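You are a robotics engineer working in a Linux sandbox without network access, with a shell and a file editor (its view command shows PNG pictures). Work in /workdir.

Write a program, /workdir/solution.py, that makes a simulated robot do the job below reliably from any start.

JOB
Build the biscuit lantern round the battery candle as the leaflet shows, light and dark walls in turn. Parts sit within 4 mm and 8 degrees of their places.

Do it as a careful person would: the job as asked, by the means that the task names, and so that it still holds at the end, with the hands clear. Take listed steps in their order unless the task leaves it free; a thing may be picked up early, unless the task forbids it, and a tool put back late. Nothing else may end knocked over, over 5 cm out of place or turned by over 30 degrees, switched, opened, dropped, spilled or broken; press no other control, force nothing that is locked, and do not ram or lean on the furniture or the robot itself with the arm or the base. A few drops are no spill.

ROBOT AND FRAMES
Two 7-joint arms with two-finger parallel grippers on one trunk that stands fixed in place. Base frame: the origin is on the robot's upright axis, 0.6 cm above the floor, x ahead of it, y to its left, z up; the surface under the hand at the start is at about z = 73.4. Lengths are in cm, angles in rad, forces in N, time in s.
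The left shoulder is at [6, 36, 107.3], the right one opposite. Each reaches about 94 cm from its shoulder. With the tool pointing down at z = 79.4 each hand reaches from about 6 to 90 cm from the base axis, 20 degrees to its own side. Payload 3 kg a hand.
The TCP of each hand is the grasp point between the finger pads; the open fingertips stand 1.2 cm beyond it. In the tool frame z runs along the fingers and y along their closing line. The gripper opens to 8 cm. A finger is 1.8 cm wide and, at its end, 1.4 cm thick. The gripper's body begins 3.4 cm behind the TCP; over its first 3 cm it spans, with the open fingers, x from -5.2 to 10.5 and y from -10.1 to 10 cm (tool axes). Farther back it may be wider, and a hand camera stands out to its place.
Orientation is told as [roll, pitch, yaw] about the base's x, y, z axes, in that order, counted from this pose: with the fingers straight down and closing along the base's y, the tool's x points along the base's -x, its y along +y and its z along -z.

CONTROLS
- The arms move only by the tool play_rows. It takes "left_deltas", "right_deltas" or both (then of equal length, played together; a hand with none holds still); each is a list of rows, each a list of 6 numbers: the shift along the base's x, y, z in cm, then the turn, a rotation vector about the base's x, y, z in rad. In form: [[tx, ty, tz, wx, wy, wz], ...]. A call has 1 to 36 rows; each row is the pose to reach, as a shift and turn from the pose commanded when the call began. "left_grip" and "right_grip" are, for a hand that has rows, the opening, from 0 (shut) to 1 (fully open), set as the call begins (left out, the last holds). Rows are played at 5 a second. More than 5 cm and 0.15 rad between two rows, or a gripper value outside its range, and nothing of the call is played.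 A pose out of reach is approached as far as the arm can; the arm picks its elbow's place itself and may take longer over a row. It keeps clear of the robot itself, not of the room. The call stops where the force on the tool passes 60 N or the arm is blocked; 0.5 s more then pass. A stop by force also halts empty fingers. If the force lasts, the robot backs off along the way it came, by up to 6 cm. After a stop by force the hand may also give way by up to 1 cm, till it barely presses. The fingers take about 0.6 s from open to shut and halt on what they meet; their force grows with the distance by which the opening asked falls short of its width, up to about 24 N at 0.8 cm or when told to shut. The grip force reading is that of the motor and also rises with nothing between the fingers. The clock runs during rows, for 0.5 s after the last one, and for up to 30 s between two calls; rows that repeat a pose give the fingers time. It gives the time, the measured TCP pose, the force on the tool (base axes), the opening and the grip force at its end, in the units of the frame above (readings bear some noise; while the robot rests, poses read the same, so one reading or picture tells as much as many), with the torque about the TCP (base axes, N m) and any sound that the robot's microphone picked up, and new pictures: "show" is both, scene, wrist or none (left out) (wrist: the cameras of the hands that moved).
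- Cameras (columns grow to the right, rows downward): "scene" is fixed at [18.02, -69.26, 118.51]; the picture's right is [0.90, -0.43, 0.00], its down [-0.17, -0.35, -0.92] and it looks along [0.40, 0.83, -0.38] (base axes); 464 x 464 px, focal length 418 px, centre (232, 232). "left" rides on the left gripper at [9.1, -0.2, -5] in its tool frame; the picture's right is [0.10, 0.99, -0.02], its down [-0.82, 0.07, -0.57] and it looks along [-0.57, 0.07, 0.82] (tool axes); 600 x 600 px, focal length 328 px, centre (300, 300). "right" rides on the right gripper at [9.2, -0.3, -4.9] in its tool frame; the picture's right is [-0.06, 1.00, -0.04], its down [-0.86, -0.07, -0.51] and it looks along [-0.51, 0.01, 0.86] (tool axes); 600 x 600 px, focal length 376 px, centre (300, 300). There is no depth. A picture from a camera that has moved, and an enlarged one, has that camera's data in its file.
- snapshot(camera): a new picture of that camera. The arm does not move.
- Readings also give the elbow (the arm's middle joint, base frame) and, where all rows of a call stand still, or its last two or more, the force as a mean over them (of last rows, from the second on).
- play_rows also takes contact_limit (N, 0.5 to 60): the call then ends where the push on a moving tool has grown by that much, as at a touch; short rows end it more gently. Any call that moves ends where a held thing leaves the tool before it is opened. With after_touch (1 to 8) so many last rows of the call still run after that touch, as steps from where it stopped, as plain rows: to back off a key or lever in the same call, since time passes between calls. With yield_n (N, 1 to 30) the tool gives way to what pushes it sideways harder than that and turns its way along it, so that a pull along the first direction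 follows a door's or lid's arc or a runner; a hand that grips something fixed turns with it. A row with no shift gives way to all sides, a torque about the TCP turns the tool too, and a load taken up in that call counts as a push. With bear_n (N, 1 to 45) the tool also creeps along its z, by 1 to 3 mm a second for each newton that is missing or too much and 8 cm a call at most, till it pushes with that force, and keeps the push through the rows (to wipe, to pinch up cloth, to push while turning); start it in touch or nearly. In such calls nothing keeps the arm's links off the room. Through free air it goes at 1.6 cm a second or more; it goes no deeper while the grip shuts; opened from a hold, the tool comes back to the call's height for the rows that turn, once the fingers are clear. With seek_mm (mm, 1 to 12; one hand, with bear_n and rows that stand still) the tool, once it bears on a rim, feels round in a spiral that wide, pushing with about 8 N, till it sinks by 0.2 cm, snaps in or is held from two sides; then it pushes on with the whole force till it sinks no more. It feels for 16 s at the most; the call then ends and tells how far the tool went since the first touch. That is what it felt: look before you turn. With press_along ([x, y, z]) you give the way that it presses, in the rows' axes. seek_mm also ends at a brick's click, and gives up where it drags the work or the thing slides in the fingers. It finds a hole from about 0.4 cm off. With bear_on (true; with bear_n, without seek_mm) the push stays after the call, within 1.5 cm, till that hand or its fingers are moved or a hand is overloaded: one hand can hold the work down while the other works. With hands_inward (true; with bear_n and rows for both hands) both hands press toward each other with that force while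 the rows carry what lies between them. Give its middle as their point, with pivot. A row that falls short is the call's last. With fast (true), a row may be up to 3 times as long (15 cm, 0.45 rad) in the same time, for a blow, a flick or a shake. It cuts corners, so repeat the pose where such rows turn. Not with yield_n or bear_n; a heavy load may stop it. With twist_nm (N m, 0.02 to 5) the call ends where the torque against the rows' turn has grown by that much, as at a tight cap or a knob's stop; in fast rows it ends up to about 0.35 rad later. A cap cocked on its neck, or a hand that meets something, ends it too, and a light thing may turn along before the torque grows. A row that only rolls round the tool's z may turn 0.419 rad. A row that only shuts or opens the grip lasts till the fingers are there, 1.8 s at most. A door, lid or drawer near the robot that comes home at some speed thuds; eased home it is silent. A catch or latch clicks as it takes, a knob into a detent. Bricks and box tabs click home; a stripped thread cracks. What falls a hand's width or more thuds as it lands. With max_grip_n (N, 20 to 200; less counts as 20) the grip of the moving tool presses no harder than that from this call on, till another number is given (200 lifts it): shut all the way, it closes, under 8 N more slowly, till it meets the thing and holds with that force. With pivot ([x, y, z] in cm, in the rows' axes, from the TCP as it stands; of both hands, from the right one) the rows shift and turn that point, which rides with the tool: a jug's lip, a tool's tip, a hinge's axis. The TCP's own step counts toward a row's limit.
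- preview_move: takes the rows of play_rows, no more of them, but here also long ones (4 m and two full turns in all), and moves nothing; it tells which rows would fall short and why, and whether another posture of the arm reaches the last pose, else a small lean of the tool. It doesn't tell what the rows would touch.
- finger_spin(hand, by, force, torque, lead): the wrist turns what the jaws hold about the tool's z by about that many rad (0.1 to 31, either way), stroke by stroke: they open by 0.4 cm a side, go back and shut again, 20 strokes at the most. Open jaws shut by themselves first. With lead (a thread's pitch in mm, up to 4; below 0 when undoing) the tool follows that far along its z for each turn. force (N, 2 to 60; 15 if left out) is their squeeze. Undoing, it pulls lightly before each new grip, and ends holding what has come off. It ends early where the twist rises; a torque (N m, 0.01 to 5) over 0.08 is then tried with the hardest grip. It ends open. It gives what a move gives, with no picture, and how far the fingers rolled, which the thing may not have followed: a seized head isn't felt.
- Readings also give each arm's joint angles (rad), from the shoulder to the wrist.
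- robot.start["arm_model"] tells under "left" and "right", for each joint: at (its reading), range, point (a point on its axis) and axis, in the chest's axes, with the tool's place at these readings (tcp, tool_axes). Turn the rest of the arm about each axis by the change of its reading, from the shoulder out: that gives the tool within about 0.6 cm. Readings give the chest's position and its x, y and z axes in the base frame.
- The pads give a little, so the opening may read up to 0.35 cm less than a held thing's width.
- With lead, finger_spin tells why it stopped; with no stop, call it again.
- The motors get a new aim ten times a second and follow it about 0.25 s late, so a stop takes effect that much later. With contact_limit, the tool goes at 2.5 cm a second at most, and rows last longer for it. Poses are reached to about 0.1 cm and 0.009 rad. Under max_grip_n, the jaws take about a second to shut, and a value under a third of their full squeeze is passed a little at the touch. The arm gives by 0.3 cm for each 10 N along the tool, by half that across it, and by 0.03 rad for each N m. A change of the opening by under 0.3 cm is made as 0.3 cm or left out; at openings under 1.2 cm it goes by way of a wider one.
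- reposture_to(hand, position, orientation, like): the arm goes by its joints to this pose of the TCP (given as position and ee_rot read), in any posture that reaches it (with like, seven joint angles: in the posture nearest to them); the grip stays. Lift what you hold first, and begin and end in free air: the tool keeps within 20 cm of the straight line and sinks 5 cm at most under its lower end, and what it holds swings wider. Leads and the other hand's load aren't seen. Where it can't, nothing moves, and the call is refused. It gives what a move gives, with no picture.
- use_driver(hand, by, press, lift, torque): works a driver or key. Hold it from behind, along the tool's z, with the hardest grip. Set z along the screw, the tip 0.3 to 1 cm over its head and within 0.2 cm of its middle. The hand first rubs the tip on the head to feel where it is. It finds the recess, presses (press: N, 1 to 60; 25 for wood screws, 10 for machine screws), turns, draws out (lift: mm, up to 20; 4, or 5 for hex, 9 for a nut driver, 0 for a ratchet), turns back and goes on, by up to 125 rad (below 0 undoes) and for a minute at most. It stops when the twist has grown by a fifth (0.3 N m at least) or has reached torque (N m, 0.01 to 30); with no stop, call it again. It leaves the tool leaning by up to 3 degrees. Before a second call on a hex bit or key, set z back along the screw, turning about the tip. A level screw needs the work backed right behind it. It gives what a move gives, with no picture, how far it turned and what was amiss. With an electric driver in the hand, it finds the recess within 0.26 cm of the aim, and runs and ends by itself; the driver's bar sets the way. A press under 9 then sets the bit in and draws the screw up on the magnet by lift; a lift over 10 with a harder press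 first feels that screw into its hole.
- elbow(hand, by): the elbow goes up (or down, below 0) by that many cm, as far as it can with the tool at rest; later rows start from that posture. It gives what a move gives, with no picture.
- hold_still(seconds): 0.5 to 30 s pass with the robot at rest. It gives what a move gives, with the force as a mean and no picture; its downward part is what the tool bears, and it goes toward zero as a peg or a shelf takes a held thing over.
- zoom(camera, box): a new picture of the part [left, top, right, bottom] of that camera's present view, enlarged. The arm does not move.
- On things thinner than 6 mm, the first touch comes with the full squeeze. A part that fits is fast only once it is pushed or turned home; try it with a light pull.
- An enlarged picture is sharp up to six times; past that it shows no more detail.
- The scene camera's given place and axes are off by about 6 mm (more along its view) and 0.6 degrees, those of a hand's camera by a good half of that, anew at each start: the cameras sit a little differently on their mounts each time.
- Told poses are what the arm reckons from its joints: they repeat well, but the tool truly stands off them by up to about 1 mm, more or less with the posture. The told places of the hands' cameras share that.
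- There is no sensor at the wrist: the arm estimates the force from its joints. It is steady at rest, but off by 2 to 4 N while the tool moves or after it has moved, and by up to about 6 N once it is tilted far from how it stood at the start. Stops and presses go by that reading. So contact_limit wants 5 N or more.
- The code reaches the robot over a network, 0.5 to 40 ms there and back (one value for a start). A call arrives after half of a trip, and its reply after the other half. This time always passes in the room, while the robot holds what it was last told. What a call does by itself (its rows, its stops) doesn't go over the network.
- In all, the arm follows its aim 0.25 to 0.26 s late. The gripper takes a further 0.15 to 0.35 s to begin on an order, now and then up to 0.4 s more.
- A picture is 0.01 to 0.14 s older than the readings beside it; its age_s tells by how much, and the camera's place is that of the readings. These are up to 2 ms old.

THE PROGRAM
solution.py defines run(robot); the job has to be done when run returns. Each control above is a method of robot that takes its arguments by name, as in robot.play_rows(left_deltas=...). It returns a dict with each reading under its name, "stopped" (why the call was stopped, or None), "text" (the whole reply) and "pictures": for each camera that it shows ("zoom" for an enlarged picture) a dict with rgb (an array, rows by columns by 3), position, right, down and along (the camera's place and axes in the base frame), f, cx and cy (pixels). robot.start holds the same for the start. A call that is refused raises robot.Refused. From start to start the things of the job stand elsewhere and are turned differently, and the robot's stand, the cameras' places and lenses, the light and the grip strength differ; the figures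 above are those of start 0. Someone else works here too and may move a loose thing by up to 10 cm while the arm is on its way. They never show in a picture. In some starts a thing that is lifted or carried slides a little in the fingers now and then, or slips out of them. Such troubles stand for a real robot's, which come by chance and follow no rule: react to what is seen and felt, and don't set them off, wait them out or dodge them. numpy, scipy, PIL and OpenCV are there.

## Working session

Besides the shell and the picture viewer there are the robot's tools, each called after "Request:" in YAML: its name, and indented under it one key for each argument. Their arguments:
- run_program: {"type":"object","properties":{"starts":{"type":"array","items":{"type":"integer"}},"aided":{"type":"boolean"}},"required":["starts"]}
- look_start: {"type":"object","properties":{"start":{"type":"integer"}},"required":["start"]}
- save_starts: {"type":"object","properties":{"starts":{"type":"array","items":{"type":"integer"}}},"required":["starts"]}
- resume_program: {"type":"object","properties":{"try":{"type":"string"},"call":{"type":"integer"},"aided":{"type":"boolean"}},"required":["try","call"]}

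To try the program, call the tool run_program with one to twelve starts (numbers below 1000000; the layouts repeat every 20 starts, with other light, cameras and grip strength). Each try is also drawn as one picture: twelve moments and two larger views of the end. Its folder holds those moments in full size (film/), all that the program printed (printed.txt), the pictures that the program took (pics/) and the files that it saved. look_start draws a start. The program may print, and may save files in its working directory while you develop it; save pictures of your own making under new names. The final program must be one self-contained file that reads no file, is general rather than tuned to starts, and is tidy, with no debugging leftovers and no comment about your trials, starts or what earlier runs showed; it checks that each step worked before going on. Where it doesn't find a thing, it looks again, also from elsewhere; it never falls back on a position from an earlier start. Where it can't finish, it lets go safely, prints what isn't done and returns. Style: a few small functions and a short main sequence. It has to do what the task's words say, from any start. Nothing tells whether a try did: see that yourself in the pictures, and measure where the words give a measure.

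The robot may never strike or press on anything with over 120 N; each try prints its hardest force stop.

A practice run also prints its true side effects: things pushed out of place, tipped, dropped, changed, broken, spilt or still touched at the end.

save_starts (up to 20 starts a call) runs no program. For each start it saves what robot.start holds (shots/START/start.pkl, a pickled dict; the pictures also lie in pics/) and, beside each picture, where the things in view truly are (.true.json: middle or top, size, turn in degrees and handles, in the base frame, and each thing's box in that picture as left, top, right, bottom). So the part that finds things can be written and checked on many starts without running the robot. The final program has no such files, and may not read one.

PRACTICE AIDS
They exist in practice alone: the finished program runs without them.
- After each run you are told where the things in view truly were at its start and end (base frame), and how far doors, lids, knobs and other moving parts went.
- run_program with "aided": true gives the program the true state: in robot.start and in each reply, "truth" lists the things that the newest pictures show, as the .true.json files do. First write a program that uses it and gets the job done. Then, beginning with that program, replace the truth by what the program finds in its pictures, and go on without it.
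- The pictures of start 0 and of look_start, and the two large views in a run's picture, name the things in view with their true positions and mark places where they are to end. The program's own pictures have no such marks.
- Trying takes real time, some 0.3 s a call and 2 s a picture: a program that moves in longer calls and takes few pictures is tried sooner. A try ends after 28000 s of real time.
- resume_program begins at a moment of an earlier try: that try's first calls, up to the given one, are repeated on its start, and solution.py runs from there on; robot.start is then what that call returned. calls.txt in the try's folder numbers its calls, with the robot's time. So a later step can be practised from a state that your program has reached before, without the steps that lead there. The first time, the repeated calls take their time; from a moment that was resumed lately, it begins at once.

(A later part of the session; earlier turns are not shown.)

View /workdir/v/more.jpg

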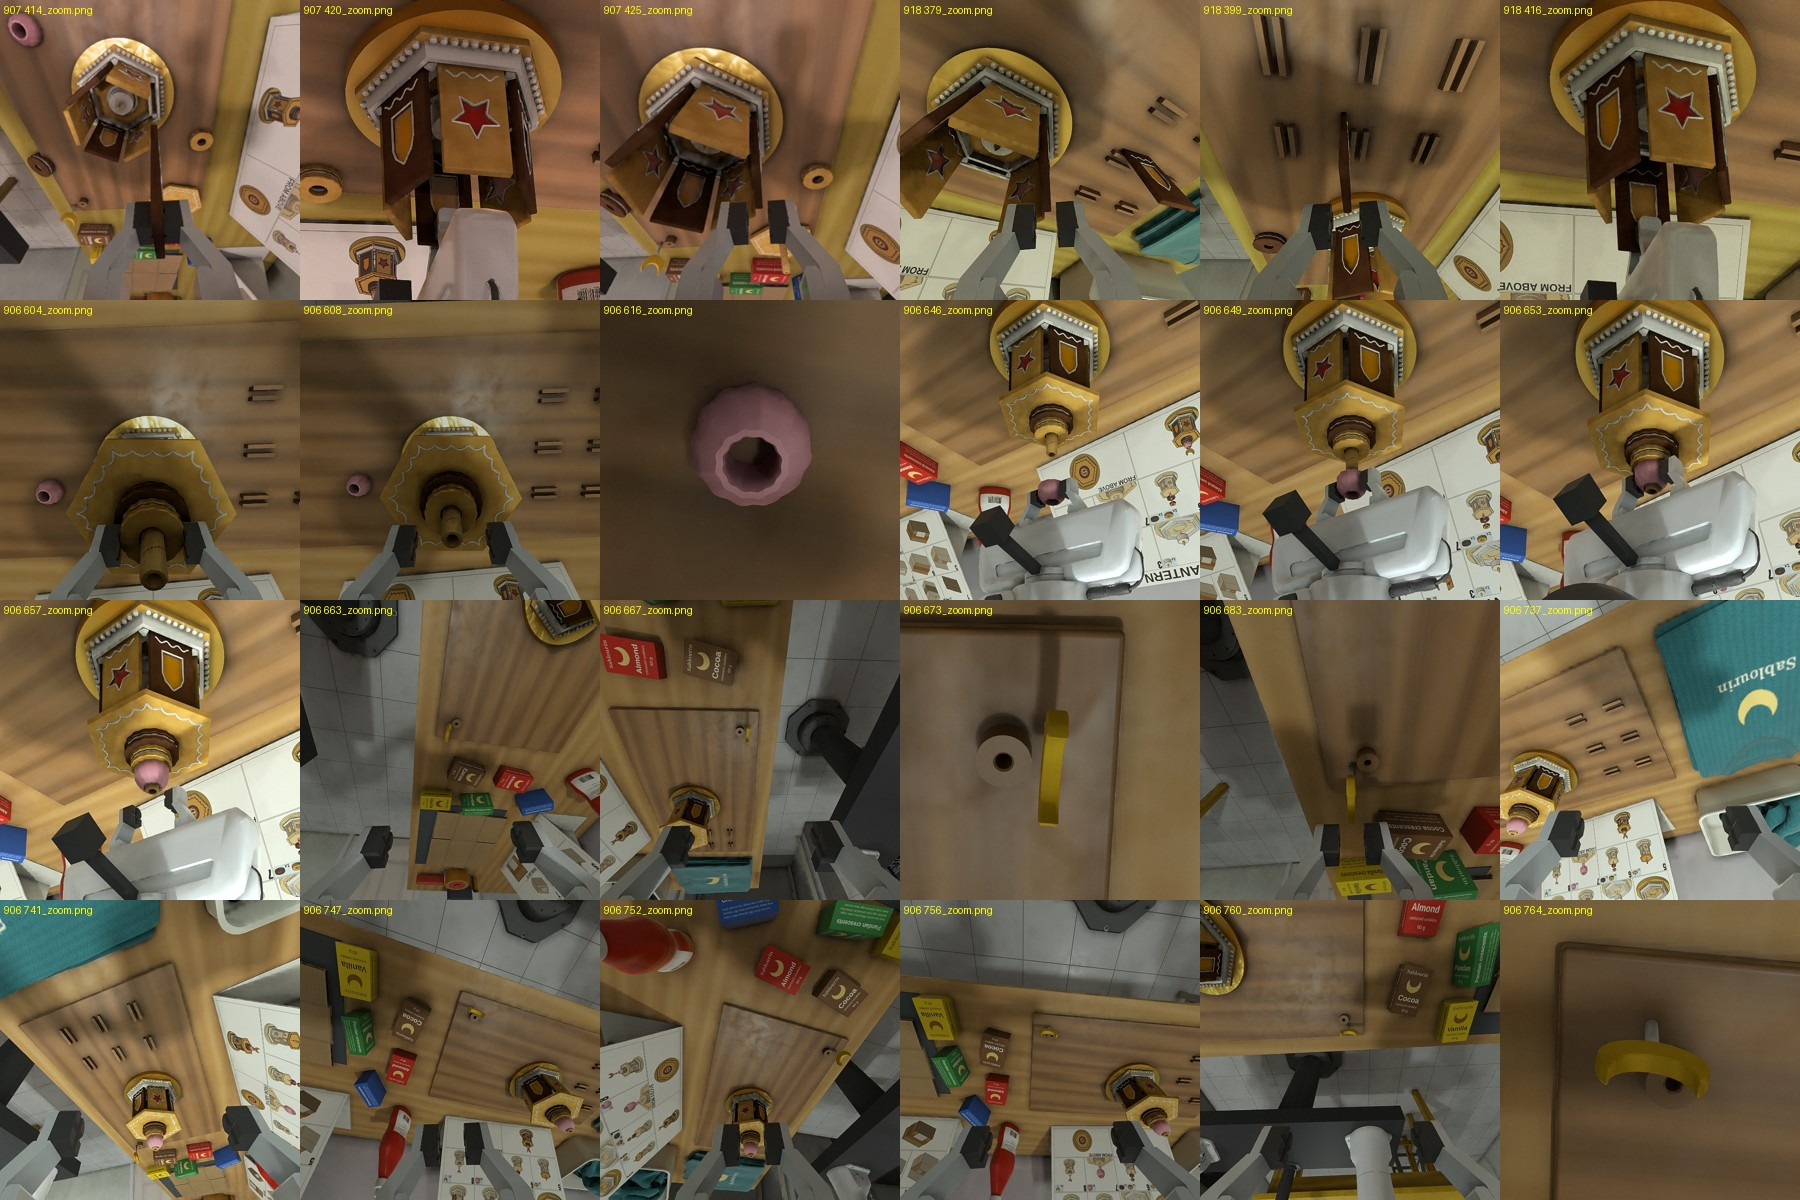

